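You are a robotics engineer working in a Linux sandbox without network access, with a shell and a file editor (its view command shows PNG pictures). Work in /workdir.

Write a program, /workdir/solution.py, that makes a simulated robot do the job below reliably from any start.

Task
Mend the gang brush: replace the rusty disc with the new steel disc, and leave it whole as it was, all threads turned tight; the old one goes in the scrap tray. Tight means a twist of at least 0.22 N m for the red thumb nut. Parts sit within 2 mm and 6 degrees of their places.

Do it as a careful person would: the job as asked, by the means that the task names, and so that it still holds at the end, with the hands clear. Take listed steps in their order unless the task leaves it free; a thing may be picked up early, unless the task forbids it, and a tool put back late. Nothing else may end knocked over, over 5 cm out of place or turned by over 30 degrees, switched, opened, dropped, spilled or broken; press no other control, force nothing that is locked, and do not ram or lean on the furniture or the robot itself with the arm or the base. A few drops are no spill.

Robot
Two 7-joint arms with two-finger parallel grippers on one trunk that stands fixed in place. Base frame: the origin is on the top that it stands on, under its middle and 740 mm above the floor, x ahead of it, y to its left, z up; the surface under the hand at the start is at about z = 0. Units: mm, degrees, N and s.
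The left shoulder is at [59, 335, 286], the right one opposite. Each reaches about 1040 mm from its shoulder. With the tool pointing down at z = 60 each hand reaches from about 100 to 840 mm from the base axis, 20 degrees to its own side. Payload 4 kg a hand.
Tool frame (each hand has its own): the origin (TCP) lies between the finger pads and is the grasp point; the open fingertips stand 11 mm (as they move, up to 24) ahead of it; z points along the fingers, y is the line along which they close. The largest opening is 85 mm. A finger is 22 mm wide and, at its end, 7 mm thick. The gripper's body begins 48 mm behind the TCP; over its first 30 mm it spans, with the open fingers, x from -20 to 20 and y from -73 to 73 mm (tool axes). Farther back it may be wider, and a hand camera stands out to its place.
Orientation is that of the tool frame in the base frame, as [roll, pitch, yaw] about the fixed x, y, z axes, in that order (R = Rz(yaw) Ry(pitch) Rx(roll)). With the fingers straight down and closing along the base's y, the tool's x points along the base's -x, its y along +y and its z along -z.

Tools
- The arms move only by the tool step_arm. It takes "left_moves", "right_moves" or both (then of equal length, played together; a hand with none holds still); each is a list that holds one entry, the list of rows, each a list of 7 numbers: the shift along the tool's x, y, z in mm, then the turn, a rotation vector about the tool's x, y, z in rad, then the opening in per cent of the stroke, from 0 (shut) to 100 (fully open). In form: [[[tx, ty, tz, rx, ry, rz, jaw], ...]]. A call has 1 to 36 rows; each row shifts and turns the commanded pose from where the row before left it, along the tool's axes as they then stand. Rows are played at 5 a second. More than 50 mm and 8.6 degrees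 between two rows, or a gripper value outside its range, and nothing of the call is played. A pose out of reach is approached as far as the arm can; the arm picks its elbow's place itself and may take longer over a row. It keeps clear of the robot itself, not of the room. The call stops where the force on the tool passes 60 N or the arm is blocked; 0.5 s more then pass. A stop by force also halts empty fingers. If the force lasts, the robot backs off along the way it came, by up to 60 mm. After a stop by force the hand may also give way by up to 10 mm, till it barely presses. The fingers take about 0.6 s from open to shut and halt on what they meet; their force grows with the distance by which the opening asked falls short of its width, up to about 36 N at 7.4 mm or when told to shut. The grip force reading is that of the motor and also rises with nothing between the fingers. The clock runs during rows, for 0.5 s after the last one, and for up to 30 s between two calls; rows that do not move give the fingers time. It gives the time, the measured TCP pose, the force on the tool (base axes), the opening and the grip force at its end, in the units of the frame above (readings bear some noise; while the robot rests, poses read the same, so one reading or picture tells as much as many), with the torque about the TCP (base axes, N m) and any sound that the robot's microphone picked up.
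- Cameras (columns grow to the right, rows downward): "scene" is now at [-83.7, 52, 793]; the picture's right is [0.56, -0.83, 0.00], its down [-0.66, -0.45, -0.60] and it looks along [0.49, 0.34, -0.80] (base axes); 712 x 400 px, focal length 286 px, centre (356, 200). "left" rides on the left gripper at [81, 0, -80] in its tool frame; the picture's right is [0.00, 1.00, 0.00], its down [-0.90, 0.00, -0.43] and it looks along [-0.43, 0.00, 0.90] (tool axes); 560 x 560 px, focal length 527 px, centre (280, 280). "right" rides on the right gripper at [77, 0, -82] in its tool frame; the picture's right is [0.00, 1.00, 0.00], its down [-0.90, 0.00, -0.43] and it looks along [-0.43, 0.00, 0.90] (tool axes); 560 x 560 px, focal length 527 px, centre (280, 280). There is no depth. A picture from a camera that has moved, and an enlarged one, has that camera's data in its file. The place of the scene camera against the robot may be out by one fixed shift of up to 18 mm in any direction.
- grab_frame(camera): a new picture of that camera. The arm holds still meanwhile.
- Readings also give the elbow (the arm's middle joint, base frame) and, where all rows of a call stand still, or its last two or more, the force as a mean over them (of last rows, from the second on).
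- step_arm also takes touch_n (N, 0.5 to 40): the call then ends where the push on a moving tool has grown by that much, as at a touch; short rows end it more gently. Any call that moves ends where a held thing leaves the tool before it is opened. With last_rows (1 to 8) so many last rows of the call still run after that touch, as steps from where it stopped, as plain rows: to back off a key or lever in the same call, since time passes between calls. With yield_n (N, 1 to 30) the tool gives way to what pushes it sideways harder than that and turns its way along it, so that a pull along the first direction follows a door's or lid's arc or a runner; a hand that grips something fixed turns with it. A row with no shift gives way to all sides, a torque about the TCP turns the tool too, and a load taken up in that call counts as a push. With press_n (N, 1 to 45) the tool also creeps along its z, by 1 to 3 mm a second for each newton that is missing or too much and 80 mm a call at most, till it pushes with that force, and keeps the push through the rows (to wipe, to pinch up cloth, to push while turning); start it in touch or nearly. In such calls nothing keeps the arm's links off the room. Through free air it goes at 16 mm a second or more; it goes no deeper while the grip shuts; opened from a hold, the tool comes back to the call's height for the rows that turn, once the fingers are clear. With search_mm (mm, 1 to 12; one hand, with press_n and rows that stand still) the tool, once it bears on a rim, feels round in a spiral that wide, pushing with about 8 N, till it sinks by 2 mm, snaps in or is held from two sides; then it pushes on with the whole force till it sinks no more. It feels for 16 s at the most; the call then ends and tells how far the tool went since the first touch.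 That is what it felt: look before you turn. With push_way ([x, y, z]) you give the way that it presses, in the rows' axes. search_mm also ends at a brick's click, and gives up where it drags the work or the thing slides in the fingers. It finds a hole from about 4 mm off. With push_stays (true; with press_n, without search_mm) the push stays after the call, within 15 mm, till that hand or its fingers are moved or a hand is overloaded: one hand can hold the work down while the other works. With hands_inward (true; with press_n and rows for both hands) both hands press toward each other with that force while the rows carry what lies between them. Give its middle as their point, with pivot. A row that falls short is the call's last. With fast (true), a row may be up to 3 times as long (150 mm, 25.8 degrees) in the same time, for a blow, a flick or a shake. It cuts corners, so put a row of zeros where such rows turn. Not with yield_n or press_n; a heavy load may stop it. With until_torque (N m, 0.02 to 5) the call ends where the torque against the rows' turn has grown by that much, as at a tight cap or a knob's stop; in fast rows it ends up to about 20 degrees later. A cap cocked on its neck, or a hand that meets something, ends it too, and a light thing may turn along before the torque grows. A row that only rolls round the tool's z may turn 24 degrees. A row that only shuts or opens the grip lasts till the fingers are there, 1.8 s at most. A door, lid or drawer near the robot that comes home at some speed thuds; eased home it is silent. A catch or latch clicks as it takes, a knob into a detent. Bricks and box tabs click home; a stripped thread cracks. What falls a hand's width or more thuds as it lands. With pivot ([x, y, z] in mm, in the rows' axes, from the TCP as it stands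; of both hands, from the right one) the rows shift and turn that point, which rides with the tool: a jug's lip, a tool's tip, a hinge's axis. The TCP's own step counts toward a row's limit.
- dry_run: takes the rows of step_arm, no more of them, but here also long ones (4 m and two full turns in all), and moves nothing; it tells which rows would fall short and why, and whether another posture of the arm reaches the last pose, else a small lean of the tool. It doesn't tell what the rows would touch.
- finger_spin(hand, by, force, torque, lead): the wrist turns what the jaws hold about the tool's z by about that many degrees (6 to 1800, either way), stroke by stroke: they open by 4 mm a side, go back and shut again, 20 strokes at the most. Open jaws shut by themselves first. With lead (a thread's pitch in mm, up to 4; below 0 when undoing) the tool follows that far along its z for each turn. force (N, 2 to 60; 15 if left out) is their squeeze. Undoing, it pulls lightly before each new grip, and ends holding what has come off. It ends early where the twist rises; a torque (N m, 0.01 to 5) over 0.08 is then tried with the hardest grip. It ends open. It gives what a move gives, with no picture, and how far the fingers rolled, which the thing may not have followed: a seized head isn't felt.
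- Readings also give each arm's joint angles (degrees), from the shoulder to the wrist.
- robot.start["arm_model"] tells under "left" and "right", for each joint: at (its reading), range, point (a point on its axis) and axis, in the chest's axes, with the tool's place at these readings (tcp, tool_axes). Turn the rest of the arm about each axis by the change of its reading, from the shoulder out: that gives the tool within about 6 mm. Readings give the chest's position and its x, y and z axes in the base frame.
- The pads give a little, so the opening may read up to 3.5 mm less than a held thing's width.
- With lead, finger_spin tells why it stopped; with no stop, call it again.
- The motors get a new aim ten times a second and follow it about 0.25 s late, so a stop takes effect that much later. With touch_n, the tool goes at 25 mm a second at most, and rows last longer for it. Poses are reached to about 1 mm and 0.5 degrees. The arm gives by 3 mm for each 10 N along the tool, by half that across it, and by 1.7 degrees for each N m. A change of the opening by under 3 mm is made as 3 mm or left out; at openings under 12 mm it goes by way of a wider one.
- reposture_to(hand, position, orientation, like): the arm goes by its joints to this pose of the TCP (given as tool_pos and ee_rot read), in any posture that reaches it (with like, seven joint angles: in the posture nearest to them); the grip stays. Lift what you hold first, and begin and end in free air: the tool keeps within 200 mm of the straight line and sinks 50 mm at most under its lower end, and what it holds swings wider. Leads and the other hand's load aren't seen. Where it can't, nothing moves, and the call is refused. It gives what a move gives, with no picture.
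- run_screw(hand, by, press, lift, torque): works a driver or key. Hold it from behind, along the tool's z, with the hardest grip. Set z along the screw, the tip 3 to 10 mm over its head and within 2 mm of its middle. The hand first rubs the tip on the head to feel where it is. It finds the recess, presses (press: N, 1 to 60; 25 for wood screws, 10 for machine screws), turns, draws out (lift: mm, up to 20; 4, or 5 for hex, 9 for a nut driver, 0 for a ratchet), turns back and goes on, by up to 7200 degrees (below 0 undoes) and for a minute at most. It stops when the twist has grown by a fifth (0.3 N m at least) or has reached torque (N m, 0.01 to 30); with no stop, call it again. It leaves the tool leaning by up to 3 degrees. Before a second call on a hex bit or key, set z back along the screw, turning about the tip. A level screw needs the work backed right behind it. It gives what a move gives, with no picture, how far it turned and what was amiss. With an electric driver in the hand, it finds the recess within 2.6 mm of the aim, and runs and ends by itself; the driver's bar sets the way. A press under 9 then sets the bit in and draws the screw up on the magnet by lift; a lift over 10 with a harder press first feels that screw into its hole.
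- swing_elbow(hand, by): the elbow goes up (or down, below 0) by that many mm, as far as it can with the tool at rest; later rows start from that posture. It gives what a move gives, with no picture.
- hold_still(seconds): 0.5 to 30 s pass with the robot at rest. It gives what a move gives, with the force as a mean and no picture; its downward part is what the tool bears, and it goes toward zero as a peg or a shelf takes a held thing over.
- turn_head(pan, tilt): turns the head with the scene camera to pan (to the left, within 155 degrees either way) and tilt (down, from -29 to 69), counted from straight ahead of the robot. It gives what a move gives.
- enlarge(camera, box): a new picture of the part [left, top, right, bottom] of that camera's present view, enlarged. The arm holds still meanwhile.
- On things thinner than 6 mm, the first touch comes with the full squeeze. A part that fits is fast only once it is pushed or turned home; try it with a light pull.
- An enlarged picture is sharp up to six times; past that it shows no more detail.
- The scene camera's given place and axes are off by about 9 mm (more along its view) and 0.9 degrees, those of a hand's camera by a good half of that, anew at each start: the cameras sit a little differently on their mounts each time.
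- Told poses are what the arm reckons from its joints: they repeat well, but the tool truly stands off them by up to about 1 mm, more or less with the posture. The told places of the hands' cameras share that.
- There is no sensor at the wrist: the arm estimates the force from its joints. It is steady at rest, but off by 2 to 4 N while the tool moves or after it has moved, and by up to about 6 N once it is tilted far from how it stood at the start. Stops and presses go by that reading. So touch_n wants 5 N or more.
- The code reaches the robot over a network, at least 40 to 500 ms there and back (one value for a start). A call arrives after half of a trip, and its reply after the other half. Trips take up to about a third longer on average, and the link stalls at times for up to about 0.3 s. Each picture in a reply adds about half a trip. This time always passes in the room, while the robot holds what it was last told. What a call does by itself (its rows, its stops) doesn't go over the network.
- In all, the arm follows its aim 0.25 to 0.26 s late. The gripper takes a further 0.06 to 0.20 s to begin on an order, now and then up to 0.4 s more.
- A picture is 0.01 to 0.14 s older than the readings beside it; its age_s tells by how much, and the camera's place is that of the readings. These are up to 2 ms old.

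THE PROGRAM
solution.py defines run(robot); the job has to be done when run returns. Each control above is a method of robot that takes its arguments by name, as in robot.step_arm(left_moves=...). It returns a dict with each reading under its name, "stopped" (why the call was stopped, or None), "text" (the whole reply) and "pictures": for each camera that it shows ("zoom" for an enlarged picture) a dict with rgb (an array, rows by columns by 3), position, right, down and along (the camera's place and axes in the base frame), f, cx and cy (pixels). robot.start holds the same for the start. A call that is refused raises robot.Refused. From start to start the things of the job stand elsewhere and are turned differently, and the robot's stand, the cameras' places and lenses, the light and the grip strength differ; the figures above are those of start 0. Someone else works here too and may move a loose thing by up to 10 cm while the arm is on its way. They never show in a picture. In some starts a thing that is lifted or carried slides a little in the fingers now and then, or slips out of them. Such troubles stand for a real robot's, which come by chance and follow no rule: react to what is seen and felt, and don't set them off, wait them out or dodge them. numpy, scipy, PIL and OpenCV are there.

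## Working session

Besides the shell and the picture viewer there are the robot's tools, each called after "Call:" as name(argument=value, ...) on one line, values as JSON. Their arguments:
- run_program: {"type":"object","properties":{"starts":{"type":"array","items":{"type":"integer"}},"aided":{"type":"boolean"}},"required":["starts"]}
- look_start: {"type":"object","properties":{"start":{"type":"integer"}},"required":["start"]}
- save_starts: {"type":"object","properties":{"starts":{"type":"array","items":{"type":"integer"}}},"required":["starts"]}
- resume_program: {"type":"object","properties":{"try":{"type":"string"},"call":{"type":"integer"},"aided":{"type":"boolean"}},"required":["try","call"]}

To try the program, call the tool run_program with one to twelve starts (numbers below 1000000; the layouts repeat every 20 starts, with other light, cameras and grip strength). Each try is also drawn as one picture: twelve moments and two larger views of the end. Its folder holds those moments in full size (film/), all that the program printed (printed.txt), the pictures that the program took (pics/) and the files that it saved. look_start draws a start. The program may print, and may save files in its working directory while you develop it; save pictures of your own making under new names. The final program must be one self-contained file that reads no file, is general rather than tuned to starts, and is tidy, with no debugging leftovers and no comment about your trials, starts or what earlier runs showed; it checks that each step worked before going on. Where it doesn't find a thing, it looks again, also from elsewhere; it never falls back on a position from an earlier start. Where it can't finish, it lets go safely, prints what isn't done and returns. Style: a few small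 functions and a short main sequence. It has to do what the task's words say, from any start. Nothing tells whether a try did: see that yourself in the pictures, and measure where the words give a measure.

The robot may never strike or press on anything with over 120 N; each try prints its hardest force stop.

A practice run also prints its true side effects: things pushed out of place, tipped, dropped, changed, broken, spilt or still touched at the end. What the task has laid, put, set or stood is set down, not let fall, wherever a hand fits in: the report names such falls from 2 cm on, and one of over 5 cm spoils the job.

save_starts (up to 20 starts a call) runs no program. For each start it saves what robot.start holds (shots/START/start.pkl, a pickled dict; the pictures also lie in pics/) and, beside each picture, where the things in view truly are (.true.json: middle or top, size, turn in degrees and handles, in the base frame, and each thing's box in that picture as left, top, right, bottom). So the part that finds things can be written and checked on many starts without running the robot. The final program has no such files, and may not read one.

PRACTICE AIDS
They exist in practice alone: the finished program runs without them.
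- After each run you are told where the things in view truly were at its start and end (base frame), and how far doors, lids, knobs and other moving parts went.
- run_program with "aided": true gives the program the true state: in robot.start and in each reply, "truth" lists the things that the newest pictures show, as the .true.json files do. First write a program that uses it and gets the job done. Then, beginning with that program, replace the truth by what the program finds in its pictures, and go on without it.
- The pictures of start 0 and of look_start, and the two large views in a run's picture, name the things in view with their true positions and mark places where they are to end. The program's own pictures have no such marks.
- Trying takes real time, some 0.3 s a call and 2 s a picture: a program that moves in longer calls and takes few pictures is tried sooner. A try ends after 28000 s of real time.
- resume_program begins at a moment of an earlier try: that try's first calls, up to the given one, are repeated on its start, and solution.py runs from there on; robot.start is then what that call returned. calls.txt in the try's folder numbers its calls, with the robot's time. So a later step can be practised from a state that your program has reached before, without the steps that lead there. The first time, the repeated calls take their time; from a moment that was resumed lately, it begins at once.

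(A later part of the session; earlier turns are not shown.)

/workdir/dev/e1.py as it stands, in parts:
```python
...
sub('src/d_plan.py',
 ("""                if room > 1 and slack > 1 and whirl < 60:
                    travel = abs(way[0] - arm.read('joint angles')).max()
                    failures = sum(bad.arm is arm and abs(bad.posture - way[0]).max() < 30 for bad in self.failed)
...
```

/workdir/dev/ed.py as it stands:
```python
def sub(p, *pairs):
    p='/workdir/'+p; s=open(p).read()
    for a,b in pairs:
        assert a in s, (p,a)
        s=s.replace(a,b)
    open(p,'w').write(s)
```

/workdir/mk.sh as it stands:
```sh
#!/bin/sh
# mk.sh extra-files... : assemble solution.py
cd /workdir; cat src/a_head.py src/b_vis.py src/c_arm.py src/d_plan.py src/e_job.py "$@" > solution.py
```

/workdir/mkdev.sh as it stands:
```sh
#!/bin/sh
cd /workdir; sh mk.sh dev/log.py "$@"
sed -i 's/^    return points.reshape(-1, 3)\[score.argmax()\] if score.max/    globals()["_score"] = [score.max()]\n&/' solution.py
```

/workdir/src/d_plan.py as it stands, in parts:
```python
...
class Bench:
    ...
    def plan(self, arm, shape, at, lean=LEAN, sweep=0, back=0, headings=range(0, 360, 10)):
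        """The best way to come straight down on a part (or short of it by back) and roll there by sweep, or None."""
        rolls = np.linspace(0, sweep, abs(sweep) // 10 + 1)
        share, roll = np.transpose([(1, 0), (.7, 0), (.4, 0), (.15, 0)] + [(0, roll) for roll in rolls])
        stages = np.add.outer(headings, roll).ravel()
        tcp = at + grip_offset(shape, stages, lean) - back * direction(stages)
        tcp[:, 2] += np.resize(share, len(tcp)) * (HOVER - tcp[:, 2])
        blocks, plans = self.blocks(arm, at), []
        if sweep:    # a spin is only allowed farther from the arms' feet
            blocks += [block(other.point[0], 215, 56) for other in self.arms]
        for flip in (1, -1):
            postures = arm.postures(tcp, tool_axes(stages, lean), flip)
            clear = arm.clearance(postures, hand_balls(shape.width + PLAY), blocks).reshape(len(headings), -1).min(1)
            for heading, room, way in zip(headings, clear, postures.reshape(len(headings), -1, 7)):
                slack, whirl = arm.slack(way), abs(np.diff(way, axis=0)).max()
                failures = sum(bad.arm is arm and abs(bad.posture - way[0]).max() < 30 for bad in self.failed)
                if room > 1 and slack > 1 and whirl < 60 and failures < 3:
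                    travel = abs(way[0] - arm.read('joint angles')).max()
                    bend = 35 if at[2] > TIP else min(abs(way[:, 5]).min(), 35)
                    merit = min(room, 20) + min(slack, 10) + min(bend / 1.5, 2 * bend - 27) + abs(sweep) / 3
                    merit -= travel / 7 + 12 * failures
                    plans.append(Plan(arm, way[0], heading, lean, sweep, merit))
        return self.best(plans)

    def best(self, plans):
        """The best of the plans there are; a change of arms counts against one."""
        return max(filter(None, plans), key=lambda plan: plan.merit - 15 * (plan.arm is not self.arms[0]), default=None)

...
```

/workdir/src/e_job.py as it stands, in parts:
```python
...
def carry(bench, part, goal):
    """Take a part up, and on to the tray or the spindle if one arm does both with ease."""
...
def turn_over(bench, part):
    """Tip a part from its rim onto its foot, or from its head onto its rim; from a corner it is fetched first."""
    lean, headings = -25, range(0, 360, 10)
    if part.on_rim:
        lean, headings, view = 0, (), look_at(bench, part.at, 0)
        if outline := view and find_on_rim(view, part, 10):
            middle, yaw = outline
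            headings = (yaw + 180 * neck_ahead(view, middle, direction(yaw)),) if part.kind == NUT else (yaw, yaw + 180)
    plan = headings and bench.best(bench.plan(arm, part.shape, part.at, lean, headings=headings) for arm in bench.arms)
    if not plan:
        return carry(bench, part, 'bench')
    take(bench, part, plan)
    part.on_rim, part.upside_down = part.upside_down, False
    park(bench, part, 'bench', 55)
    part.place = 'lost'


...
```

Call:
run_program(starts=[120,126,137,123,125,132,135,131], aided=true)

```text
start 120: the program ran to its end; ended at 1344 s after 657 calls; force stops 0; side effects: none; picture: runs/034_start120/film.png
truly, at the start (base frame, mm): steel disc middle [185.0, 386.0, 6.0], turned -80.0 degrees; brass disc middle [255.0, 354.0, 82.0], turned -135.0 degrees; steel disc middle [255.0, 354.0, 106.0], turned -135.0 degrees; red thumb nut middle [255.0, 354.0, 122.0], turned -135.0 degrees; rusty disc middle [255.0, 354.0, 58.0], turned -135.0 degrees; scrap top [361.0, 530.0, 4.0], turned -135.0 degrees; leaflet middle [366.0, 200.0, 133.0], turned -126.0 degrees; scrap tray middle [361.0, 530.0, 15.0], turned -135.0 degrees; brass impeller middle [629.0, 629.0, 9.0], turned -135.0 degrees; seal carton middle [544.0, 714.0, 10.0], turned -51.0 degrees
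truly, at the end (base frame, mm): steel disc middle [255.0, 354.0, 58.0], turned -80.0 degrees; brass disc middle [255.0, 353.0, 82.0], turned -136.0 degrees; steel disc middle [255.0, 353.0, 106.0], turned -136.0 degrees; red thumb nut middle [255.0, 354.0, 122.0], turned -79.0 degrees; rusty disc middle [364.0, 528.0, 10.0], turned -96.0 degrees; scrap top [361.0, 530.0, 4.0], turned -135.0 degrees
truly, parts that move: brown mailer right inner wall turns from 90 (shut) to 0 (open) degrees: 0 at the start, 0 to 0 on the way, 0 at the end; brown mailer right wall top turns from 90 (shut) to 0 (open) degrees: 0 at the start, 0 to 0 on the way, 0 at the end; brown mailer right back ear turns from 90 (shut) to 0 (open) degrees: 0 at the start, 0 to 0 on the way, 0 at the end; brown mailer right outer wall turns from 90 (shut) to 0 (open) degrees: -0 at the start, -0 to -0 on the way, -0 at the end; brown mailer right lid wing turns from 90 (shut) to 0 (open) degrees: 0 at the start, 0 to 0 on the way, 0 at the end; brown mailer right front ear turns from 90 (shut) to 0 (open) degrees: -0 at the start, -0 to -0 on the way, -0 at the end
The brush is mended.

start 126: the program ran to its end; ended at 1573 s after 701 calls; force stops 0; side effects: none; picture: runs/034_start126/film.png
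truly, at the start (base frame, mm): steel disc middle [102.0, 227.0, 6.0], turned -14.0 degrees; brass disc middle [184.0, 283.0, 82.0], turned -135.0 degrees; steel disc middle [184.0, 283.0, 106.0], turned -135.0 degrees; red thumb nut middle [184.0, 283.0, 122.0], turned -135.0 degrees; rusty disc middle [184.0, 283.0, 58.0], turned -135.0 degrees; scrap top [290.0, 460.0, 4.0], turned -135.0 degrees; leaflet middle [385.0, 161.0, 133.0], turned -152.0 degrees; scrap tray middle [290.0, 460.0, 15.0], turned -135.0 degrees; seal carton middle [474.0, 643.0, 10.0], turned -51.0 degrees; brass impeller middle [559.0, 559.0, 9.0], turned -135.0 degrees
truly, at the end (base frame, mm): steel disc middle [184.0, 283.0, 58.0], turned -28.0 degrees; brass disc middle [184.0, 283.0, 82.0], turned -136.0 degrees; steel disc middle [184.0, 283.0, 106.0], turned -138.0 degrees; red thumb nut middle [184.0, 283.0, 122.0], turned -99.0 degrees; rusty disc middle [289.0, 457.0, 10.0], turned 175.0 degrees; scrap top [290.0, 460.0, 4.0], turned -135.0 degrees
truly, parts that move: brown mailer right inner wall turns from 90 (shut) to 0 (open) degrees: 0 at the start, 0 to 0 on the way, 0 at the end; brown mailer right wall top turns from 90 (shut) to 0 (open) degrees: 0 at the start, 0 to 0 on the way, 0 at the end; brown mailer right outer wall turns from 90 (shut) to 0 (open) degrees: -0 at the start, -0 to -0 on the way, -0 at the end
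spacer: it did not come down on its place
nut: reposture_to was refused: it found no way there; nothing moved
The brush is mended.

start 137: the program ran to its end; ended at 1348 s after 668 calls; force stops 0; side effects: none; picture: runs/034_start137/film.png
truly, at the start (base frame, mm): steel disc middle [177.0, 409.0, 6.0], turned -135.0 degrees; brass disc middle [255.0, 354.0, 82.0], turned -135.0 degrees; steel disc middle [255.0, 354.0, 106.0], turned -135.0 degrees; red thumb nut middle [255.0, 354.0, 122.0], turned -135.0 degrees; rusty disc middle [255.0, 354.0, 58.0], turned -135.0 degrees; scrap top [361.0, 530.0, 4.0], turned -135.0 degrees; scrap tray middle [361.0, 530.0, 15.0], turned -135.0 degrees; leaflet middle [471.0, 233.0, 133.0], turned -153.0 degrees; seal carton middle [544.0, 714.0, 10.0], turned -51.0 degrees; brass impeller middle [629.0, 629.0, 9.0], turned -135.0 degrees
truly, at the end (base frame, mm): steel disc middle [255.0, 354.0, 58.0], turned -136.0 degrees; brass disc middle [254.0, 354.0, 82.0], turned -140.0 degrees; steel disc middle [254.0, 353.0, 106.0], turned -142.0 degrees; red thumb nut middle [255.0, 354.0, 122.0], turned -95.0 degrees; rusty disc middle [363.0, 528.0, 10.0], turned -96.0 degrees; scrap top [361.0, 530.0, 4.0], turned -135.0 degrees
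truly, parts that move: brown mailer right inner wall turns from 90 (shut) to 0 (open) degrees: 0 at the start, 0 to 0 on the way, 0 at the end; brown mailer right back ear turns from 90 (shut) to 0 (open) degrees: 0 at the start, 0 to 0 on the way, 0 at the end; brown mailer right outer wall turns from 90 (shut) to 0 (open) degrees: -0 at the start, -0 to -0 on the way, -0 at the end; brown mailer right lid wing turns from 90 (shut) to 0 (open) degrees: 0 at the start, 0 to 0 on the way, 0 at the end
steel disc: the fingers do not hold it
The brush is mended.

start 123: the program ran to its end; ended at 1486 s after 706 calls; force stops 0; side effects: none; picture: runs/034_start123/film.png
truly, at the start (base frame, mm): steel disc middle [291.0, 542.0, 6.0], turned -66.0 degrees; brass disc middle [325.0, 424.0, 82.0], turned -135.0 degrees; steel disc middle [325.0, 424.0, 106.0], turned -135.0 degrees; red thumb nut middle [325.0, 424.0, 122.0], turned -135.0 degrees; rusty disc middle [325.0, 424.0, 58.0], turned -135.0 degrees; scrap top [431.0, 601.0, 4.0], turned -135.0 degrees; leaflet middle [447.0, 195.0, 133.0], turned -127.0 degrees; scrap tray middle [431.0, 601.0, 15.0], turned -135.0 degrees
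truly, at the end (base frame, mm): steel disc middle [325.0, 424.0, 58.0], turned -139.0 degrees; brass disc middle [325.0, 424.0, 82.0], turned -134.0 degrees; steel disc middle [325.0, 424.0, 106.0], turned -135.0 degrees; red thumb nut middle [325.0, 424.0, 122.0], turned 8.0 degrees; rusty disc middle [430.0, 604.0, 10.0], turned -105.0 degrees; scrap top [431.0, 601.0, 4.0], turned -135.0 degrees
truly, parts that move: brown mailer right inner wall turns from 90 (shut) to 0 (open) degrees: 0 at the start, 0 to 0 on the way, 0 at the end; brown mailer right outer wall turns from 90 (shut) to 0 (open) degrees: -0 at the start, -0 to -0 on the way, -0 at the end; brown mailer right front ear turns from 90 (shut) to 0 (open) degrees: -0 at the start, -0 to -0 on the way, -0 at the end
spacer: the fingers do not hold it
The brush is mended.

start 125: the program ran to its end; ended at 1534 s after 835 calls; force stops 0; side effects: none; picture: runs/034_start125/film.png
truly, at the start (base frame, mm): steel disc middle [14.0, 186.0, 6.0], turned -57.0 degrees; brass disc middle [113.0, 212.0, 82.0], turned -135.0 degrees; steel disc middle [113.0, 212.0, 106.0], turned -135.0 degrees; red thumb nut middle [113.0, 212.0, 122.0], turned -135.0 degrees; rusty disc middle [113.0, 212.0, 58.0], turned -135.0 degrees; scrap top [219.0, 389.0, 4.0], turned -135.0 degrees; leaflet middle [337.0, -5.0, 133.0], turned -136.0 degrees; brass impeller middle [488.0, 488.0, 9.0], turned -135.0 degrees; seal carton middle [403.0, 573.0, 10.0], turned -51.0 degrees; brown mailer right inner wall middle [508.0, 632.0, 2.0], turned to 0.0 degrees (shut 90.0, open 0.0); scrap tray middle [219.0, 389.0, 15.0], turned -135.0 degrees; brown mailer right wall top middle [532.0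, 656.0, 2.0], turned to 0.0 degrees (shut 90.0, open 0.0)
truly, at the end (base frame, mm): steel disc middle [113.0, 212.0, 58.0], turned -57.0 degrees; brass disc middle [113.0, 212.0, 82.0], turned -135.0 degrees; steel disc middle [113.0, 212.0, 106.0], turned -134.0 degrees; red thumb nut middle [113.0, 212.0, 122.0], turned -59.0 degrees; rusty disc middle [219.0, 389.0, 10.0], turned -132.0 degrees; scrap top [219.0, 389.0, 4.0], turned -135.0 degrees
truly, parts that move: brown mailer right inner wall turns from 90 (shut) to 0 (open) degrees: 0 at the start, 0 to 0 on the way, 0 at the end; brown mailer right wall top turns from 90 (shut) to 0 (open) degrees: 0 at the start, 0 to 0 on the way, 0 at the end; brown mailer right outer wall turns from 90 (shut) to 0 (open) degrees: -0 at the start, -0 to -0 on the way, -0 at the end
nut: reposture_to was refused: it found no way there; nothing moved
nut: reposture_to was refused: it found no way there; nothing moved
spacer: the fingers do not hold it
The brush is mended.

start 132: the program ran to its end; ended at 1436 s after 653 calls; force stops 0; side effects: none; picture: runs/034_start132/film.png
truly, at the start (base frame, mm): steel disc middle [206.0, 368.0, 6.0], turned -86.0 degrees; brass disc middle [396.0, 495.0, 82.0], turned -135.0 degrees; steel disc middle [396.0, 495.0, 106.0], turned -135.0 degrees; red thumb nut middle [396.0, 495.0, 122.0], turned -135.0 degrees; rusty disc middle [396.0, 495.0, 58.0], turned -135.0 degrees; scrap top [502.0, 672.0, 4.0], turned -135.0 degrees; leaflet middle [520.0, 228.0, 133.0], turned -125.0 degrees
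truly, at the end (base frame, mm): steel disc middle [396.0, 495.0, 58.0], turned 174.0 degrees; brass disc middle [396.0, 495.0, 82.0], turned -134.0 degrees; steel disc middle [396.0, 495.0, 106.0], turned 74.0 degrees; red thumb nut middle [396.0, 495.0, 122.0], turned -88.0 degrees; rusty disc middle [500.0, 673.0, 10.0], turned -165.0 degrees; scrap top [502.0, 672.0, 4.0], turned -135.0 degrees
truly, parts that move: brown mailer right inner wall turns from 90 (shut) to 0 (open) degrees: 0 at the start, 0 to 0 on the way, 0 at the end; brown mailer right outer wall turns from 90 (shut) to 0 (open) degrees: -0 at the start, -0 to -0 on the way, -0 at the end
steel disc: it is not where it was
The brush is mended.

start 135: the program ran to its end; ended at 1524 s after 766 calls; force stops 0; side effects: none; picture: runs/034_start135/film.png
truly, at the start (base frame, mm): steel disc middle [44.0, 140.0, 6.0], turned 71.0 degrees; brass disc middle [148.0, 247.0, 82.0], turned -135.0 degrees; steel disc middle [148.0, 247.0, 106.0], turned -135.0 degrees; red thumb nut middle [148.0, 247.0, 122.0], turned -135.0 degrees; rusty disc middle [148.0, 247.0, 58.0], turned -135.0 degrees; scrap top [255.0, 424.0, 4.0], turned -135.0 degrees; leaflet middle [340.0, 6.0, 133.0], turned -136.0 degrees; seal carton middle [438.0, 608.0, 10.0], turned -51.0 degrees; scrap tray middle [255.0, 424.0, 15.0], turned -135.0 degrees; brass impeller middle [523.0, 523.0, 9.0], turned -135.0 degrees; brown mailer right inner wall middle [543.0, 667.0, 2.0], turned to 0.0 degrees (shut 90.0, open 0.0)
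truly, at the end (base frame, mm): steel disc middle [148.0, 248.0, 58.0], turned 63.0 degrees; brass disc middle [148.0, 248.0, 82.0], turned -135.0 degrees; steel disc middle [149.0, 248.0, 106.0], turned -135.0 degrees; red thumb nut middle [148.0, 247.0, 122.0], turned 28.0 degrees; rusty disc middle [253.0, 428.0, 10.0], turned -142.0 degrees; scrap top [255.0, 424.0, 4.0], turned -135.0 degrees
truly, parts that move: brown mailer right inner wall turns from 90 (shut) to 0 (open) degrees: 0 at the start, 0 to 0 on the way, 0 at the end; brown mailer right wall top turns from 90 (shut) to 0 (open) degrees: 0 at the start, 0 to 0 on the way, 0 at the end; brown mailer right outer wall turns from 90 (shut) to 0 (open) degrees: -0 at the start, -0 to -0 on the way, -0 at the end
new disc: it is not where it was
The brush is mended.

start 131: the program ran to its end; ended at 1363 s after 620 calls; force stops 0; side effects: none; picture: runs/034_start131/film.png
truly, at the start (base frame, mm): steel disc middle [117.0, 142.0, 6.0], turned 110.0 degrees; brass disc middle [219.0, 318.0, 82.0], turned -135.0 degrees; steel disc middle [219.0, 318.0, 106.0], turned -135.0 degrees; red thumb nut middle [219.0, 318.0, 122.0], turned -135.0 degrees; rusty disc middle [219.0, 318.0, 58.0], turned -135.0 degrees; scrap top [325.0, 495.0, 4.0], turned -135.0 degrees; leaflet middle [448.0, 150.0, 133.0], turned -134.0 degrees; scrap tray middle [325.0, 495.0, 15.0], turned -135.0 degrees; brass impeller middle [594.0, 594.0, 9.0], turned -135.0 degrees
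truly, at the end (base frame, mm): steel disc middle [219.0, 318.0, 58.0], turned 88.0 degrees; brass disc middle [220.0, 318.0, 82.0], turned -134.0 degrees; steel disc middle [219.0, 318.0, 106.0], turned -136.0 degrees; red thumb nut middle [219.0, 318.0, 122.0], turned -142.0 degrees; rusty disc middle [325.0, 498.0, 10.0], turned 165.0 degrees; scrap top [325.0, 495.0, 4.0], turned -135.0 degrees
truly, parts that move: brown mailer right inner wall turns from 90 (shut) to 0 (open) degrees: 0 at the start, 0 to 0 on the way, 0 at the end; brown mailer right wall top turns from 90 (shut) to 0 (open) degrees: 0 at the start, 0 to 0 on the way, 0 at the end; brown mailer right outer wall turns from 90 (shut) to 0 (open) degrees: -0 at the start, -0 to -0 on the way, -0 at the end
The brush is mended.
```

```bash
cd /workdir; for d in runs/034*; do echo == $d; grep -n '!!\|#####' $d/log.txt | cut -c1-260; done
```

```text
== runs/034_start120
715:##### The brush is mended.
== runs/034_start123
412:##### spacer: the fingers do not hold it
766:##### The brush is mended.
== runs/034_start125
48:##### nut: reposture_to was refused: it found no way there; nothing moved
71:##### nut: reposture_to was refused: it found no way there; nothing moved
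464:##### spacer: the fingers do not hold it
903:##### The brush is mended.
== runs/034_start126
357:##### spacer: it did not come down on its place
585:##### nut: reposture_to was refused: it found no way there; nothing moved
763:##### The brush is mended.
== runs/034_start131
676:##### The brush is mended.
== runs/034_start132
462:##### steel disc: it is not where it was
713:##### The brush is mended.
== runs/034_start135
437:##### new disc: it is not where it was
827:##### The brush is mended.
== runs/034_start137
230:##### steel disc: the fingers do not hold it
732:##### The brush is mended.
```

```bash
cd /workdir; p(){ echo "== $1"; sed -n "$2p" runs/034_start$1/log.txt | cut -c1-230; }; p 126 340,385; p 126 574,592; p 125 36,80
```

```text
== 126
320 783.9 (733) repo r unstack>take>travel [185.3 281.6 181.1] F [-2.2  1.7  2.5] o 67.2 q [ 58  46  -4  76 -44  61 106]
321 786.3 (735) repo r unstack>take>travel [188.5 282.2 181. ] F [0.7 1.  2.1] o 67.2 q [ 61  59   0  47 -38  90 115]
322 787.6 (735) step r unstack>take>grip [188.6 282.2 181. ] F [0.5 1.2 2. ] o 36.0 q [ 61  59   0  47 -38  90 115]
323 788.5 (736) step r unstack>take [191.3 278.3 180.8] F [1.2 1.  2.1] o 36.0 q [ 60  58   0  48 -38  90 116]
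324 pic right unstack>take
      find 24 grey [183.1 280.1  76. ] 3 -> [1.6 2. ] 0.83
325 790.0 (737) step r unstack>take [192.9 280.7 137.2] F [1.  0.8 2.7] o 36.0 q [ 60  62   0  50 -37  86 118]
326 pic right unstack>take
      find 24 grey [184.8 282.   76. ] 3 -> [0.3 0.5] 0.67
327 791.2 (739) step r unstack>take [192.8 280.7 137.3] F [0.1 0.9 2. ] o 36.0 q [ 60  61   0  50 -37  86 118]
328 793.7 (740) step r unstack>take [192.9 281.2  91.9] F [0.7 0.1 2.3] o 36.0 q [ 60  65   1  51 -38  82 122]
329 795.0 (742) step r unstack>take>grip [193.  281.2  92.2] F [0.7 0.  2.7] o 24.0 q [ 60  65   1  51 -38  82 122]
330 797.0 (744) step r unstack>take>lift>rise [193.4 280.8 181.3] F [ 0.4 -0.6  2.4] o 24.0 q [ 60  59   0  47 -37  90 115]
331 803.3 (753) repo r unstack>park>set_down>travel [104.  198.8 180.3] F [1.3 0.  3.3] o 24.0 q [ 65  51  -5  64 -29  88 129]
332 804.8 (754) repo r unstack>park>set_down>travel [ 16.8 114.9 179.9] F [ 1.3 -0.3  1.4] o 24.0 q [ 74  45  -4  78 -26  87 140]
333 806.1 (755) step r unstack>park>set_down [ 18.1 115.   67.2] F [ 1.9 -0.5  2.1] o 24.0 q [ 74  55  -4  82 -26  75 147]
334 809.0 (758) step r unstack>park>set_down>lower [ 17.6 114.6  37.4] F [0.9 0.3 2.3] o 0.0 q [ 74  58  -5  82 -26  72 148] STOP stopped in row 10 (right hand): the held thing left the tool
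##### spacer: it did not come down on its place
335 810.3 (759) step r unstack>regroup>grip [ 17.6 114.6  37.3] F [ 0.9 -0.2  1.7] o 36.0 q [ 74  58  -5  82 -26  72 148]
336 811.9 (759) step r unstack>regroup>rise [ 18.1 114.4 180.4] F [ 0.6 -0.7  1.8] o 36.0 q [ 74  44  -5  78 -25  86 140]
337 813.2 (760) step r unstack>find_again>grip [ 17.9 114.4 179.7] F [ 0.7 -1.6  1.8] o 66.8 q [ 74  45  -5  78 -25  86 140]
338 815.6 (761) repo r unstack>find_again>look_at>travel [102.2 198.1 180.5] F [1.4 0.6 2.6] o 66.8 q [ 65  49  -2  68 -33  85 128]
339 817.4 (762) repo r unstack>find_again>look_at>travel [188.6 281.8 180.2] F [-0.4  1.7  2.2] o 66.8 q [ 59  53  -1  59 -39  79 112]
340 pic right unstack>find_again>look_at
      find 24 grey [183.8 283.   76. ] 3 -> None -0.00
341 820.3 (765) repo r unstack>find_again>search>look_at>travel [108.  146.9 180.3] F [0.  0.5 2.9] o 66.8 q [ 65  49  -4  70 -26  91 138]
342 pic right unstack>find_again>search>look_at ('black sp', 22, 117, 6, 0)
      find 24 grey [ 10. 110.  12.] 170 -> [13.1  6.8] 0.73
343 824.3 (770) repo r unstack>find_again>search>look_at>travel [ 28.1 120.3 180.4] F [0.6 0.  1.2] o 66.8 q [ 74  46  -4  76 -25  88 140]
344 pic right unstack>find_again>search>look_at
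      find 24 grey [ 23.1 116.8  12. ] 10 -> [-0.4  0. ] 0.88
345 827.0 (772) repo r unstack>identify>look_at>travel [107.  201.2 181.2] F [0.1 1.1 3.1] o 66.8 q [ 65  50  -3  67 -32  86 127]
346 828.7 (773) repo r unstack>identify>look_at>travel [188.9 281.7 180.4] F [1.5 0.5 2.4] o 66.8 q [ 60  53   0  59 -40  79 112]
347 pic right unstack>identify>look_at
      find 55 grey [183.8 283.   64. ] 4 -> None -0.00
      find 55 brass [183.8 283.   64. ] 4 -> None -0.00
      find 55 rusty [183.8 283.   64. ] 4 -> [ 1.  -1.7] 0.74
348 831.1 (776) repo r take>travel [187.9 282.6 180.1] F [0.6 1.  1. ] o 66.8 q [ 61  59   0  47 -38  90 115]
349 832.0 (776) step r take>grip [188.2 282.5 180.5] F [0.6 0.7 0.9] o 66.8 q [ 61  59   0  47 -38  90 115]
350 832.9 (777) step r take [191.1 280.2 180.4] F [-0.7  1.8  2.2] o 66.8 q [ 60  59   0  47 -38  90 115]
351 pic right take
      find 55 rusty [184.8 281.3  64. ] 3 -> [0.  0.7] 0.73
352 834.4 (779) step r take [191.2 281.  122.3] F [0.8 1.  3.2] o 66.8 q [ 60  62  -1  50 -37  84 119]
353 pic right take
      find 55 rusty [184.8 282.   64. ] 3 -> [-0.3  0.8] 0.57
354 835.8 (780) step r take [190.5 280.9 121.6] F [ 0.3 -0.2  2. ] o 66.8 q [ 60  62  -1  50 -37  84 119]
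== 126
514 1106.2 (1047) step r thread_on>lower>grip [192.9 281.  152.2] F [0.4 1.  3.9] o 45.6 q [ 60  61   0  48 -38  88 118]
515 1107.1 (1047) step r thread_on>lower>rise [192.4 280.8 179.9] F [0.  2.  1.2] o 45.6 q [ 60  59   0  47 -38  90 115]
516 pic right thread_on ('red thum', 184, 283, 131, 0)
      find 34 red [184.4 282.4 141. ] 4 -> [0. 0.] 0.86
517 1110.2 (1051) repo r stroke>travel [196.3 287.4 243.5] F [1.2 0.7 2.9] o 45.6 q [ 60  53  -1  46 -37  90 115]
518 1113.0 (1053) repo r stroke>travel [184.  282.2 227.5] F [1.8 0.5 2.8] o 45.6 q [ 69  48   0  50 -18  84  78]
519 1115.7 (1054) repo r stroke>travel [184.2 291.1 246.2] F [0.3 0.7 2.4] o 45.6 q [79 44  0 53  0 77 42]
520 reposture_to REFUSED it found no way there; nothing moved [182.6 283.3 180.1] [78.6 49.3  0.  53.6  0.  77.1 41.4]
521 reposture_to REFUSED it found no way there; nothing moved [182.6 283.3 180.1] [78.6 49.3  0.  53.6  0.  77.1 41.4]
522 reposture_to REFUSED it found no way there; nothing moved [182.6 283.3 180.1] [78.6 49.3  0.  53.6  0.  77.1 41.4]
523 reposture_to REFUSED it found no way there; nothing moved [182.6 283.3 180.1] [78.6 49.3  0.  53.6  0.  77.1 41.4]
##### nut: reposture_to was refused: it found no way there; nothing moved
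524 1117.6 (1055) step r regroup>rise [184.3 291.  246.2] F [0.3 0.7 2.3] o 45.6 q [79 44  0 53  0 77 42]
525 1121.1 (1058) repo r stroke>travel [182.9 283.3 180.5] F [ 1.3 -0.4  1.6] o 45.6 q [79 49  0 54  0 77  2]
526 1122.0 (1058) step r stroke>grip [182.9 283.3 180.7] F [ 1.1 -0.4  1.4] o 45.6 q [79 49  0 54  0 77  2]
527 1123.0 (1059) step r stroke [183.9 282.5 180.6] F [ 1.9 -0.1  0.5] o 45.6 q [79 49  0 54  0 77  2]
528 1124.9 (1060) step r stroke [183.9 282.9 150.9] F [-0.4  2.1  0.7] o 45.6 q [78 50  0 57  0 73  2]
529 1134.0 (1067) fing r stroke [183.7 282.8 150.5] F [-1.2  1.8  1.6] o 50.9 q [  89   52   26   57  -21   75 -147] rolled 160.0 2
530 1135.2 (1067) step r stroke>grip [183.7 282.8 150.4] F [-1.2  1.5  1.3] o 45.6 q [  89   52   26   57  -21   75 -147]
== 125
31 61.6 (61) step r stroke [112.3 210.6 179.8] F [0.4 1.1 0.9] o 46.1 q [  85   38    1   77   -1   66 -164]
32 63.8 (62) step r stroke [113.3 210.7 141.3] F [1.3 0.8 1.1] o 46.1 q [  85   40    1   80   -1   60 -164]
33 74.7 (79) fing r stroke [114.1 213.2 142.3] F [-0.2  0.1 -1.1] o 50.4 q [ 68  44 -30  78  23  64 -51] rolled -130.0 2
34 75.5 (80) step r stroke>grip [114.1 213.2 142.3] F [-0.2  0.1 -1.1] o 46.3 q [ 68  44 -30  78  23  64 -51]
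35 76.2 (81) step r stroke>rise [113.9 212.9 180.1] F [ 0.   0.  -0.2] o 46.3 q [ 68  42 -30  75  21  69 -50]
36 79.7 (84) repo r stroke>travel [141.8 195.6 193.6] F [-0.6  0.2  0.5] o 46.3 q [ 81  36   0  78   0  67 -76]
37 82.3 (86) repo r stroke>travel [137.6 191.3 195.5] F [0.8 1.  0.3] o 46.3 q [  82   35    1   79    0   66 -114]
38 84.0 (87) repo r stroke>travel [ 98.8 204.9 183.5] F [ 1.5 -0.8  0.6] o 46.3 q [  87   37    2   78   -1   66 -131]
39 reposture_to REFUSED it found no way there; nothing moved [ 82.6 215.5 175.1] [  87.4   38.3    0.    76.4   -0.1   65.4 -139.3]
40 reposture_to REFUSED it found no way there; nothing moved [ 82.6 215.5 175.1] [  87.4   38.3    0.    76.4   -0.1   65.4 -139.3]
41 reposture_to REFUSED it found no way there; nothing moved [ 82.6 215.5 175.1] [  87.4   38.3    0.    76.4   -0.1   65.4 -139.3]
42 reposture_to REFUSED it found no way there; nothing moved [ 82.6 215.5 175.1] [  87.4   38.3    0.    76.4   -0.1   65.4 -139.3]
##### nut: reposture_to was refused: it found no way there; nothing moved
43 84.9 (88) step r regroup>rise [ 98.8 204.9 183.3] F [ 1.5 -0.8  0.6] o 46.3 q [  87   37    2   78   -1   66 -131]
44 87.3 (90) repo r stroke>travel [113.2 213.6 179.3] F [ 0.4 -0.1  0.5] o 46.3 q [  84   38    0   76    0   66 -114]
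45 88.1 (90) step r stroke>grip [113.1 213.5 179.4] F [ 0.3 -0.2  0.6] o 46.3 q [  84   38    0   76    0   66 -114]
46 88.8 (91) step r stroke [113.9 212.9 179.7] F [ 0.1 -0.5  0.6] o 46.3 q [  84   38    0   76    0   66 -114]
47 91.0 (93) step r stroke [113.8 213.2 141.6] F [0.6 0.4 0.1] o 46.3 q [  84   40    0   79    0   60 -114]
48 98.2 (100) fing r stroke [113.4 212.1 142. ] F [0.3 0.6 0.6] o 50.4 q [ 75  42 -17  79  13  62 -44] rolled -80.0 2
49 99.2 (101) step r stroke>grip [113.4 212.1 142. ] F [0.3 0.7 0.6] o 46.3 q [ 75  42 -17  79  13  62 -44]
50 99.9 (102) step r stroke>rise [113.1 211.8 180.3] F [0.8 0.3 0. ] o 46.3 q [ 75  39 -17  76  12  67 -43]
51 103.0 (105) repo r stroke>travel [111.2 212.5 180.6] F [-0.9 -1.1  0.8] o 46.3 q [ 84  38  -1  76   0  66 -51]
52 104.5 (106) repo r stroke>travel [110.6 212.4 180.2] F [ 0.8 -0.5  1.1] o 46.3 q [ 84  38   0  76   0  66 -68]
53 106.1 (107) repo r stroke>travel [111.7 212.7 180. ] F [-0.3  0.1 -0.3] o 46.3 q [ 85  38   1  76  -1  66 -84]
54 106.9 (108) step r stroke>grip [111.6 212.7 180.2] F [-0.2  0.1 -0.3] o 46.3 q [ 85  38   1  76  -1  66 -84]
55 107.6 (108) step r stroke [113.3 212.5 180.3] F [ 0.1  0.5 -0.6] o 46.3 q [ 85  38   1  76  -1  66 -83]
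56 109.8 (109) step r stroke [113.2 212.  142.4] F [0.9 0.9 0.2] o 46.3 q [ 85  40   1  79  -1  60 -83]
57 116.1 (116) fing r stroke [113.2 212.  142.9] F [-0.1  0.2  0.6] o 48.9 q [ 76  41 -14  79  10  61 -32] rolled -60.0 1
58 117.4 (117) step r stroke>grip [113.2 212.  142.9] F [-0.1  0.2  0.6] o 46.1 q [ 76  41 -14  79  10  61 -32]
59 118.3 (118) step r stroke>rise [114.  211.8 180.1] F [0.4 0.4 0.1] o 46.1 q [ 76  39 -14  76  10  66 -32]
60 reposture_to REFUSED it found no way there; nothing moved [121.3 230.8 193.7] [ 83.6  39.7   0.   70.1   0.   70.3 -33.9]
61 reposture_to REFUSED it found no way there; nothing moved [121.3 230.8 193.7] [ 83.6  39.7   0.   70.1   0.   70.3 -33.9]
62 reposture_to REFUSED it found no way there; nothing moved [121.3 230.8 193.7] [ 83.6  39.7   0.   70.1   0.   70.3 -33.9]
63 120.7 (121) repo r stroke>travel [118.  220.2 184.3] F [0.  0.3 0.7] o 46.1 q [ 80  39  -8  73   5  68 -33]
64 reposture_to REFUSED it found no way there; nothing moved [121.3 230.8 193.7] [ 83.6  39.7   0.   70.1   0.   70.3 -33.9]
##### nut: reposture_to was refused: it found no way there; nothing moved
65 121.5 (122) step r regroup>rise [118.4 220.2 184.8] F [-0.2  0.2  1. ] o 46.1 q [ 80  39  -8  73   5  68 -33]
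66 124.5 (125) repo r stroke>travel [115.  217.1 183.6] F [0.6 0.  0.6] o 46.1 q [ 84  38   0  74   0  67 -47]
67 126.2 (126) repo r stroke>travel [112.7 214.9 181.6] F [-0.4  0.2  0.1] o 46.1 q [ 84  38   0  75   0  67 -66]
68 127.8 (127) repo r stroke>travel [111.6 211.9 180.6] F [-0.3  1.1  0.8] o 46.1 q [ 84  38   0  76  -1  66 -84]
69 128.6 (128) step r stroke>grip [111.8 211.9 180.3] F [-0.3  1.1  0.8] o 46.1 q [ 84  38   0  76  -1  66 -84]
70 129.3 (128) step r stroke [113.7 212.  180.5] F [-0.1  1.3  0.4] o 46.1 q [ 84  38   0  76  -1  66 -83]
71 131.5 (130) step r stroke [113.2 212.2 142.6] F [1.  1.8 0.6] o 46.1 q [ 84  40   0  79  -1  60 -83]
72 137.8 (139) fing r stroke [113.2 212.2 142.8] F [0.2 0.3 0.9] o 48.9 q [ 76  41 -15  79  11  61 -32] rolled -60.0 1
73 138.6 (139) step r stroke>grip [113.2 212.1 142.7] F [0.2 0.3 0.9] o 46.1 q [ 76  41 -15  79  11  61 -32]
```

```bash
cd /workdir; p(){ echo "== $1"; sed -n "$2p" runs/034_start$1/log.txt | cut -c1-230; }; p 123 404,425; p 125 456,480; p 137 222,242; p 132 452,478; p 135 428,452
```

```text
== 123
      find 24 grey [169.6 153.8  12. ] 130 -> [ 0.  -0.9] 0.90
370 786.8 (762) step l take [166.6 145.2  72.5] F [-1.5 -2.3  1.2] o 35.5 q [  92   41   10  121   14   56 -163]
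371 pic left take
      find 24 grey [169.6 153.   12. ] 15 -> [ 0.  -1.6] 0.93
372 787.9 (763) step l take [166.6 142.8  72.7] F [-0.2 -2.2  0.6] o 35.5 q [  93   40   12  121   12   56 -162]
373 790.5 (764) step l take [166.5 142.9  28.2] F [-0.3 -2.5 -0.2] o 35.5 q [  97   48   18  121    7   48 -157]
374 791.7 (765) step l take>grip [166.5 142.8  28.4] F [ 0.1 -2.5  0.2] o 23.6 q [  97   48   18  121    7   48 -157]
375 793.5 (767) step l take>lift>rise [166.1 142.8 118. ] F [-2.1 -2.5 -1.7] o 0.0 q [  99   35   21  120    9   62 -155] STOP stopped in row 7 (left hand): the held thing left the tool
##### spacer: the fingers do not hold it
376 794.7 (767) step l regroup>grip [166.5 142.8 117.6] F [-1.8 -3.  -1.6] o 36.0 q [  99   35   21  120    9   62 -155]
377 795.8 (768) step l regroup>rise [166.3 142.5 180.1] F [-0.5 -2.7 -0.7] o 36.0 q [ 101   26   22  117   11   73 -154]
378 796.9 (769) step l find_again>grip [166.4 142.8 180.4] F [-0.5 -3.1 -0.5] o 66.8 q [ 101   26   23  117   11   73 -154]
379 799.2 (770) repo l find_again>look_at>travel [217.8 234.  179.5] F [-0.1 -2.4  0.5] o 66.8 q [  69   19    0  128   23   68 -161]
380 801.0 (771) repo l find_again>look_at>travel [270.  325.5 179.9] F [ 0.9 -0.9 -2.1] o 66.8 q [  48   16    1  134   33   63 -155]
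381 802.8 (772) repo l find_again>look_at>travel [323.3 417.3 179.7] F [-0.8 -3.8  0.1] o 66.8 q [  24   17    1  132   44   58 -146]
382 pic left find_again>look_at
      find 24 grey [324.1 424.4  76. ] 3 -> None -0.00
383 805.2 (774) repo l find_again>search>look_at>travel [258.2 294.  180.4] F [-0.1 -0.8 -2.1] o 66.8 q [  53   18    0  131   29   65 -157]
384 807.0 (775) repo l find_again>search>look_at>travel [194.7 172.4 179.8] F [ 0.3 -1.3  0.8] o 66.8 q [  76   24    0  119   18   74 -163]
385 808.7 (776) repo l find_again>search>look_at>travel [131.8  50.3 179.7] F [-0.4 -2.1 -0.9] o 66.8 q [  90   34    0   99   13   85 -165]
386 pic left find_again>search>look_at ('black sp', 175, 153, 6, 0)
      find 24 grey [170. 150.  12.] 170 -> [4.7 5.1] 0.90
== 125
      find 24 grey [113.5 212.1  76. ] 3 -> [-0.3 -0.9] 0.77
434 809.1 (754) step r unstack>take [118.8 203.7 136.3] F [2.1 1.8 0.1] o 36.4 q [ 62  35  -3 109 113 -38 -57]
435 pic right unstack>take
      find 24 grey [113.2 211.2  76. ] 3 -> [0.7 0. ] 0.66
436 810.0 (755) step r unstack>take [119.4 204.2 136.7] F [ 1.4  1.9 -0.1] o 36.4 q [ 62  35  -3 109 113 -38 -58]
437 812.3 (757) step r unstack>take [119.2 204.4  91.4] F [1.6 1.4 0. ] o 36.4 q [ 60  41  -6 110 106 -34 -48]
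438 813.3 (758) step r unstack>take>grip [119.3 204.4  91.6] F [1.7 1.4 0.3] o 23.9 q [ 60  41  -6 110 106 -34 -48]
439 814.8 (759) step r unstack>take>lift>rise [119.7 204.  140.7] F [ 2.7  1.4 -4.4] o 9.7 q [ 62  35  -3 109 114 -38 -59] STOP stopped in row 5 (right hand): the held thing left the tool
##### spacer: the fingers do not hold it
440 816.0 (760) step r unstack>regroup>grip [119.6 204.  140.9] F [ 2.6  0.2 -1.4] o 36.0 q [ 62  35  -3 109 114 -38 -59]
441 816.9 (760) step r unstack>regroup>rise [120.4 204.4 180.7] F [2.  0.1 0.2] o 36.0 q [ 63  30   0 107 119 -42 -67]
442 818.0 (761) step r unstack>find_again>grip [120.2 204.5 180.4] F [2.  0.2 0.1] o 67.2 q [ 63  30   0 107 119 -42 -67]
443 818.9 (762) repo r unstack>find_again>look_at>travel [115.6 206.5 179.8] F [1.3 0.5 0.6] o 67.2 q [ 64  30  -1 107 119 -42 -68]
444 pic right unstack>find_again>look_at
      find 24 grey [112.6 211.5  76. ] 3 -> [ 0.9 -0.3] 0.83
445 819.8 (763) repo r unstack>take>travel [115.6 206.5 180.1] F [1.4 0.4 0.4] o 67.2 q [ 64  30  -1 107 119 -42 -68]
446 820.9 (764) step r unstack>take>grip [115.6 206.5 180. ] F [1.4 0.4 0.4] o 36.0 q [ 64  30  -1 107 119 -42 -68]
447 821.7 (764) step r unstack>take [119.5 204.4 179.8] F [0.3 0.8 0.2] o 36.0 q [ 63  30   0 107 119 -42 -67]
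448 pic right unstack>take
      find 24 grey [113.5 211.2  76. ] 3 -> [-0.3  0. ] 0.79
449 822.8 (766) step r unstack>take [118.4 204.4 136.2] F [1.7 2.  0. ] o 36.0 q [ 62  35  -3 109 113 -38 -58]
450 pic right unstack>take
      find 24 grey [113.2 211.2  76. ] 3 -> [0.5 0. ] 0.65
451 823.6 (767) step r unstack>take [119.  204.9 136.6] F [ 1.3  1.7 -0.4] o 36.0 q [ 62  35  -3 109 113 -38 -58]
452 826.0 (769) step r unstack>take [119.4 204.2  91.4] F [2.  1.  0.6] o 36.0 q [ 59  41  -6 110 106 -34 -48]
== 137
      find 55 grey [255.2 352.8 112. ] 3 -> [-0.9  1.1] 0.97
215 530.4 (480) step l unstack>take [253.6 359.7 169.5] F [-0.3  2.7  0.8] o 66.7 q [-48  20   2 130 152 -65 -19]
216 pic left unstack>take
      find 55 grey [254.3 353.9 112. ] 3 -> [0. 0.] 0.97
217 531.5 (482) step l unstack>take [253.7 359.8 169.7] F [-0.2  2.7  0.7] o 66.7 q [-48  20   2 130 152 -65 -19]
218 534.1 (483) step l unstack>take [253.6 360.2 124.6] F [0.3 0.4 1.9] o 66.7 q [-48  28   2 133 149 -57 -14]
219 535.8 (486) step l unstack>take>grip [253.9 360.4 124.8] F [0.6 0.4 1.1] o 55.0 q [-48  28   2 133 149 -57 -14]
220 537.5 (488) step l unstack>take>lift>rise [254.5 360.9 180.3] F [ 0.8  1.9 -0.7] o 0.0 q [-47  19   4 130 153 -68 -21] STOP stopped in row 4 (left hand): the held thing left the tool
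##### steel disc: the fingers do not hold it
221 538.7 (489) step l unstack>regroup>grip [254.5 360.8 180.4] F [ 0.7  2.2 -0.7] o 67.5 q [-47  19   4 130 153 -68 -21]
222 539.5 (489) step l unstack>regroup>rise [254.5 360.8 180.4] F [ 0.8  2.2 -0.6] o 67.5 q [-47  19   4 130 153 -68 -21]
223 540.3 (490) step l unstack>find_again>grip [254.5 360.8 180.4] F [ 0.8  2.1 -0.6] o 67.5 q [-47  19   4 130 153 -68 -21]
224 541.2 (491) repo l unstack>find_again>look_at>travel [255.4 360.1 179.8] F [-0.3  1.7 -1.9] o 67.5 q [-47  19   4 130 152 -67 -21]
225 pic left unstack>find_again>look_at ('steel di', 254, 354, 106, 0)
      find 55 grey [254.6 354.2 112. ] 3 -> [-0.6 -0.3] 0.97
226 542.3 (493) repo l unstack>take>travel [255.3 360.1 179.6] F [-0.1  1.8 -1.3] o 67.5 q [-47  19   4 130 152 -67 -21]
227 543.1 (494) step l unstack>take>grip [255.3 360.  179.6] F [-0.1  1.8 -1.4] o 67.5 q [-47  19   4 130 152 -67 -21]
228 543.9 (494) step l unstack>take [253.8 360.  180.5] F [ 0.9  1.6 -0.9] o 67.5 q [-47  18   4 130 153 -68 -20]
229 pic left unstack>take ('black sp', 255, 354, 94, 0)
      find 55 grey [254.  353.9 112. ] 3 -> [0.3 0. ] 0.97
230 544.9 (496) step l unstack>take [253.9 359.8 169.7] F [ 0.1  1.3 -0.1] o 67.5 q [-47  20   4 130 152 -66 -19]
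== 132
      find 24 grey [397.1 494.7 100. ] 4 -> [ 0.  -0.6] 0.92
406 872.8 (801) repo l take>travel [359.2 447.6 179.9] F [ 0.3 -0.8  1.3] o 35.6 q [   1   34    2  100   22   80 -154]
407 874.3 (802) repo l take>travel [312.6 405.8 179.6] F [-0.8 -0.4  0.1] o 35.6 q [  13   27    2  114   24   73 -155]
408 875.6 (803) step l take>grip [312.8 406.  179.6] F [-0.9 -0.4  0.1] o 66.7 q [  13   27    2  114   24   73 -155]
409 876.6 (804) step l take [312.4 407.7 179.7] F [-1.2 -0.3  0.8] o 66.7 q [  12   27    2  114   24   73 -155]
410 pic left take
      find 55 grey [308.7 411.8  12. ] 130 -> [0. 0.] 0.93
411 879.2 (807) step l take [311.8 407.4  69.2] F [-0.3 -0.4  1.8] o 66.7 q [  14   42    4  118   26   56 -162]
412 pic left take ('steel di', 268, 365, 6, 0)
      find 55 grey [308.7 411.8  12. ] 15 -> None -0.00
##### steel disc: it is not where it was
413 881.0 (810) step l regroup>rise [312.3 406.8 180.2] F [ 0.7 -1.8  1.3] o 66.7 q [  14   26    5  114   24   73 -154]
414 881.9 (810) step l find_again>grip [312.4 406.8 180.2] F [ 0.5 -2.   1.3] o 66.7 q [  15   27    5  114   24   73 -154]
415 883.5 (811) repo l find_again>look_at>travel [399.2 488.8 179.4] F [-0.8 -0.8  0.9] o 66.7 q [   0   32   -2  104   36   72 -142]
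416 pic left find_again>look_at ('steel di', 245, 339, 6, 0)
      find 55 grey [396.2 495.2 112. ] 3 -> None -0.00
417 885.9 (814) repo l find_again>search>look_at>travel [377.8 326.8 180.2] F [ 0.5 -1.6  3.4] o 66.7 q [  20   35    2   98   19   83 -157]
418 pic left find_again>search>look_at
      find 55 grey [310. 410.  12.] 170 -> [-65.2 -71.4] 0.80
419 889.5 (819) repo l find_again>search>look_at>travel [248.5 332.1 179.9] F [-0.6 -1.6  2.6] o 66.7 q [  26   23    1  121   16   73 -165]
420 pic left find_again>search>look_at
      find 55 grey [244.8 338.6  12. ] 10 -> [ 0.  -0.4] 0.93
421 895.1 (827) repo l take>travel [319.6 327.4 224.6] F [-0.9  0.3  1. ] o 66.7 q [  36   -3   -6  139   43   53 -173]
422 898.9 (832) repo l take>travel [442.7 416.8 251. ] F [ 0.6 -0.5  1.8] o 66.7 q [ -14   -5   -3  141   79    2 -117]
423 902.5 (834) repo l take>travel [346.3 437.7 250.3] F [-0.9  0.4  1.5] o 66.7 q [-61  -7   3 144 117 -49 -64]
424 905.6 (836) repo l take>travel [246.4 344.  180.2] F [-1.6 -0.7  1.8] o 66.7 q [-42  19   2 129 156 -68 -19]
425 906.5 (837) step l take>grip [246.5 343.9 180.1] F [-1.6 -0.7  1.7] o 66.7 q [-42  19   2 129 155 -68 -19]
== 135
398 790.4 (751) step r measure_spindle>rise [152.2 242.3 180.5] F [ 3.3 -1.6 -2.1] o 67.7 q [ 62  35   0  97 124 -46 -72]
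399 792.2 (752) repo r take>travel [ 48.5 138.4 180.7] F [ 0.6 -0.7 -0.2] o 67.7 q [ 66  31   0 105 131 -58 -54]
400 793.0 (753) step r take>grip [ 48.7 138.6 180.4] F [ 0.6 -0.7 -0.3] o 67.7 q [ 66  31   0 105 131 -58 -54]
401 793.7 (753) step r take [ 49.3 137.6 180.3] F [ 0.8 -0.2 -0.4] o 67.7 q [ 66  31   0 105 131 -58 -54]
402 pic right take
      find 55 grey [ 43.4 139.9  12. ] 130 -> [0. 0.] 0.94
403 796.1 (756) step r take [ 49.4 137.5  69.6] F [ 1.5  0.8 -0.7] o 67.7 q [ 63  44  -4 109 123 -46 -39]
404 pic right take ('steel di', 51, 168, 6, 1)
      find 55 grey [ 43.4 139.9  12. ] 15 -> None -0.00
##### new disc: it is not where it was
405 798.4 (759) step r regroup>rise [ 48.7 137.9 179.7] F [ 1.7  0.8 -0.1] o 67.7 q [ 66  32   0 105 131 -58 -54]
406 799.1 (759) step r find_again>grip [ 48.7 137.9 179.6] F [1.7 0.8 0. ] o 67.7 q [ 66  31   0 105 131 -58 -54]
407 801.4 (761) repo r find_again>look_at>travel [151.4 243.6 180.9] F [ 0.1 -0.2 -0.5] o 67.7 q [ 62  39   1  90 129 -55 -69]
408 pic right find_again>look_at ('steel di', 57, 196, 6, 0)
      find 55 grey [147.9 247.5  64. ] 3 -> None -0.00
409 803.6 (763) repo r find_again>search>look_at>travel [148.6  93.8 180.5] F [-0.1 -0.8  0.9] o 67.7 q [ 52  33   0 102 138 -66 -48]
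410 pic right find_again>search>look_at
      find 55 grey [ 50. 130.  12.] 170 -> [ 6.2 66.4] 0.75
411 807.5 (768) repo r find_again>search>look_at>travel [ 61.9 194.3 180.5] F [ 1.4 -1.4 -1. ] o 67.7 q [ 67  37  -1  93 134 -61 -60]
412 pic right find_again>search>look_at
      find 55 grey [ 56.2 196.4  12. ] 10 -> [0.4 0. ] 0.93
413 809.4 (770) repo r take>travel [ 60.8 192.5 179.5] F [ 0.6 -0.1 -1.6] o 67.7 q [ 68  30   0 107 122 -45 -65]
414 810.1 (770) step r take>grip [ 61.5 192.  179.8] F [-0.1 -0.3 -1.7] o 67.7 q [ 68  30   0 107 122 -45 -65]
415 810.9 (771) step r take [ 61.5 192.1 179.7] F [-0.2 -0.2 -1.7] o 67.7 q [ 68  30   0 107 122 -45 -65]
416 pic right take
```

```bash
cd /workdir/dev; cat > e2.py <<'E'
from ed import sub
sub('src/d_plan.py',
 ("""                failures = sum(bad.arm is arm and abs(bad.posture - way[0]).max() < 30 for bad in self.failed)
                if room > 1 and slack > 1 and whirl < 60 and failures < 3:
""","""                if room > 1 and slack > 1 and whirl < 60:
"""),
 ("merit -= travel / 7 + 12 * failures","merit -= travel / 7 + 12 * self.failures(arm, way[0])"),
 ("""    def best(self, plans):
""","""    def failures(self, arm, posture):
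        return sum(bad.arm is arm and abs(bad.posture - posture).max() < 30 for bad in self.failed)

    def best(self, plans):
"""))
sub('src/e_job.py',
 ("""    if not plan:
        return carry(bench, part, 'bench')
""","""    if not plan or bench.failures(plan.arm, plan.posture) > 1:
        return carry(bench, part, 'bench')
"""))
E
python3 e2.py; cd ..; sh mk.sh; python3 -m pyflakes solution.py; awk 'length>120' solution.py; cp solution.py dev/clean_v2.py; sh mkdev.sh
```

```text
python3.13: No module named pyflakes
```

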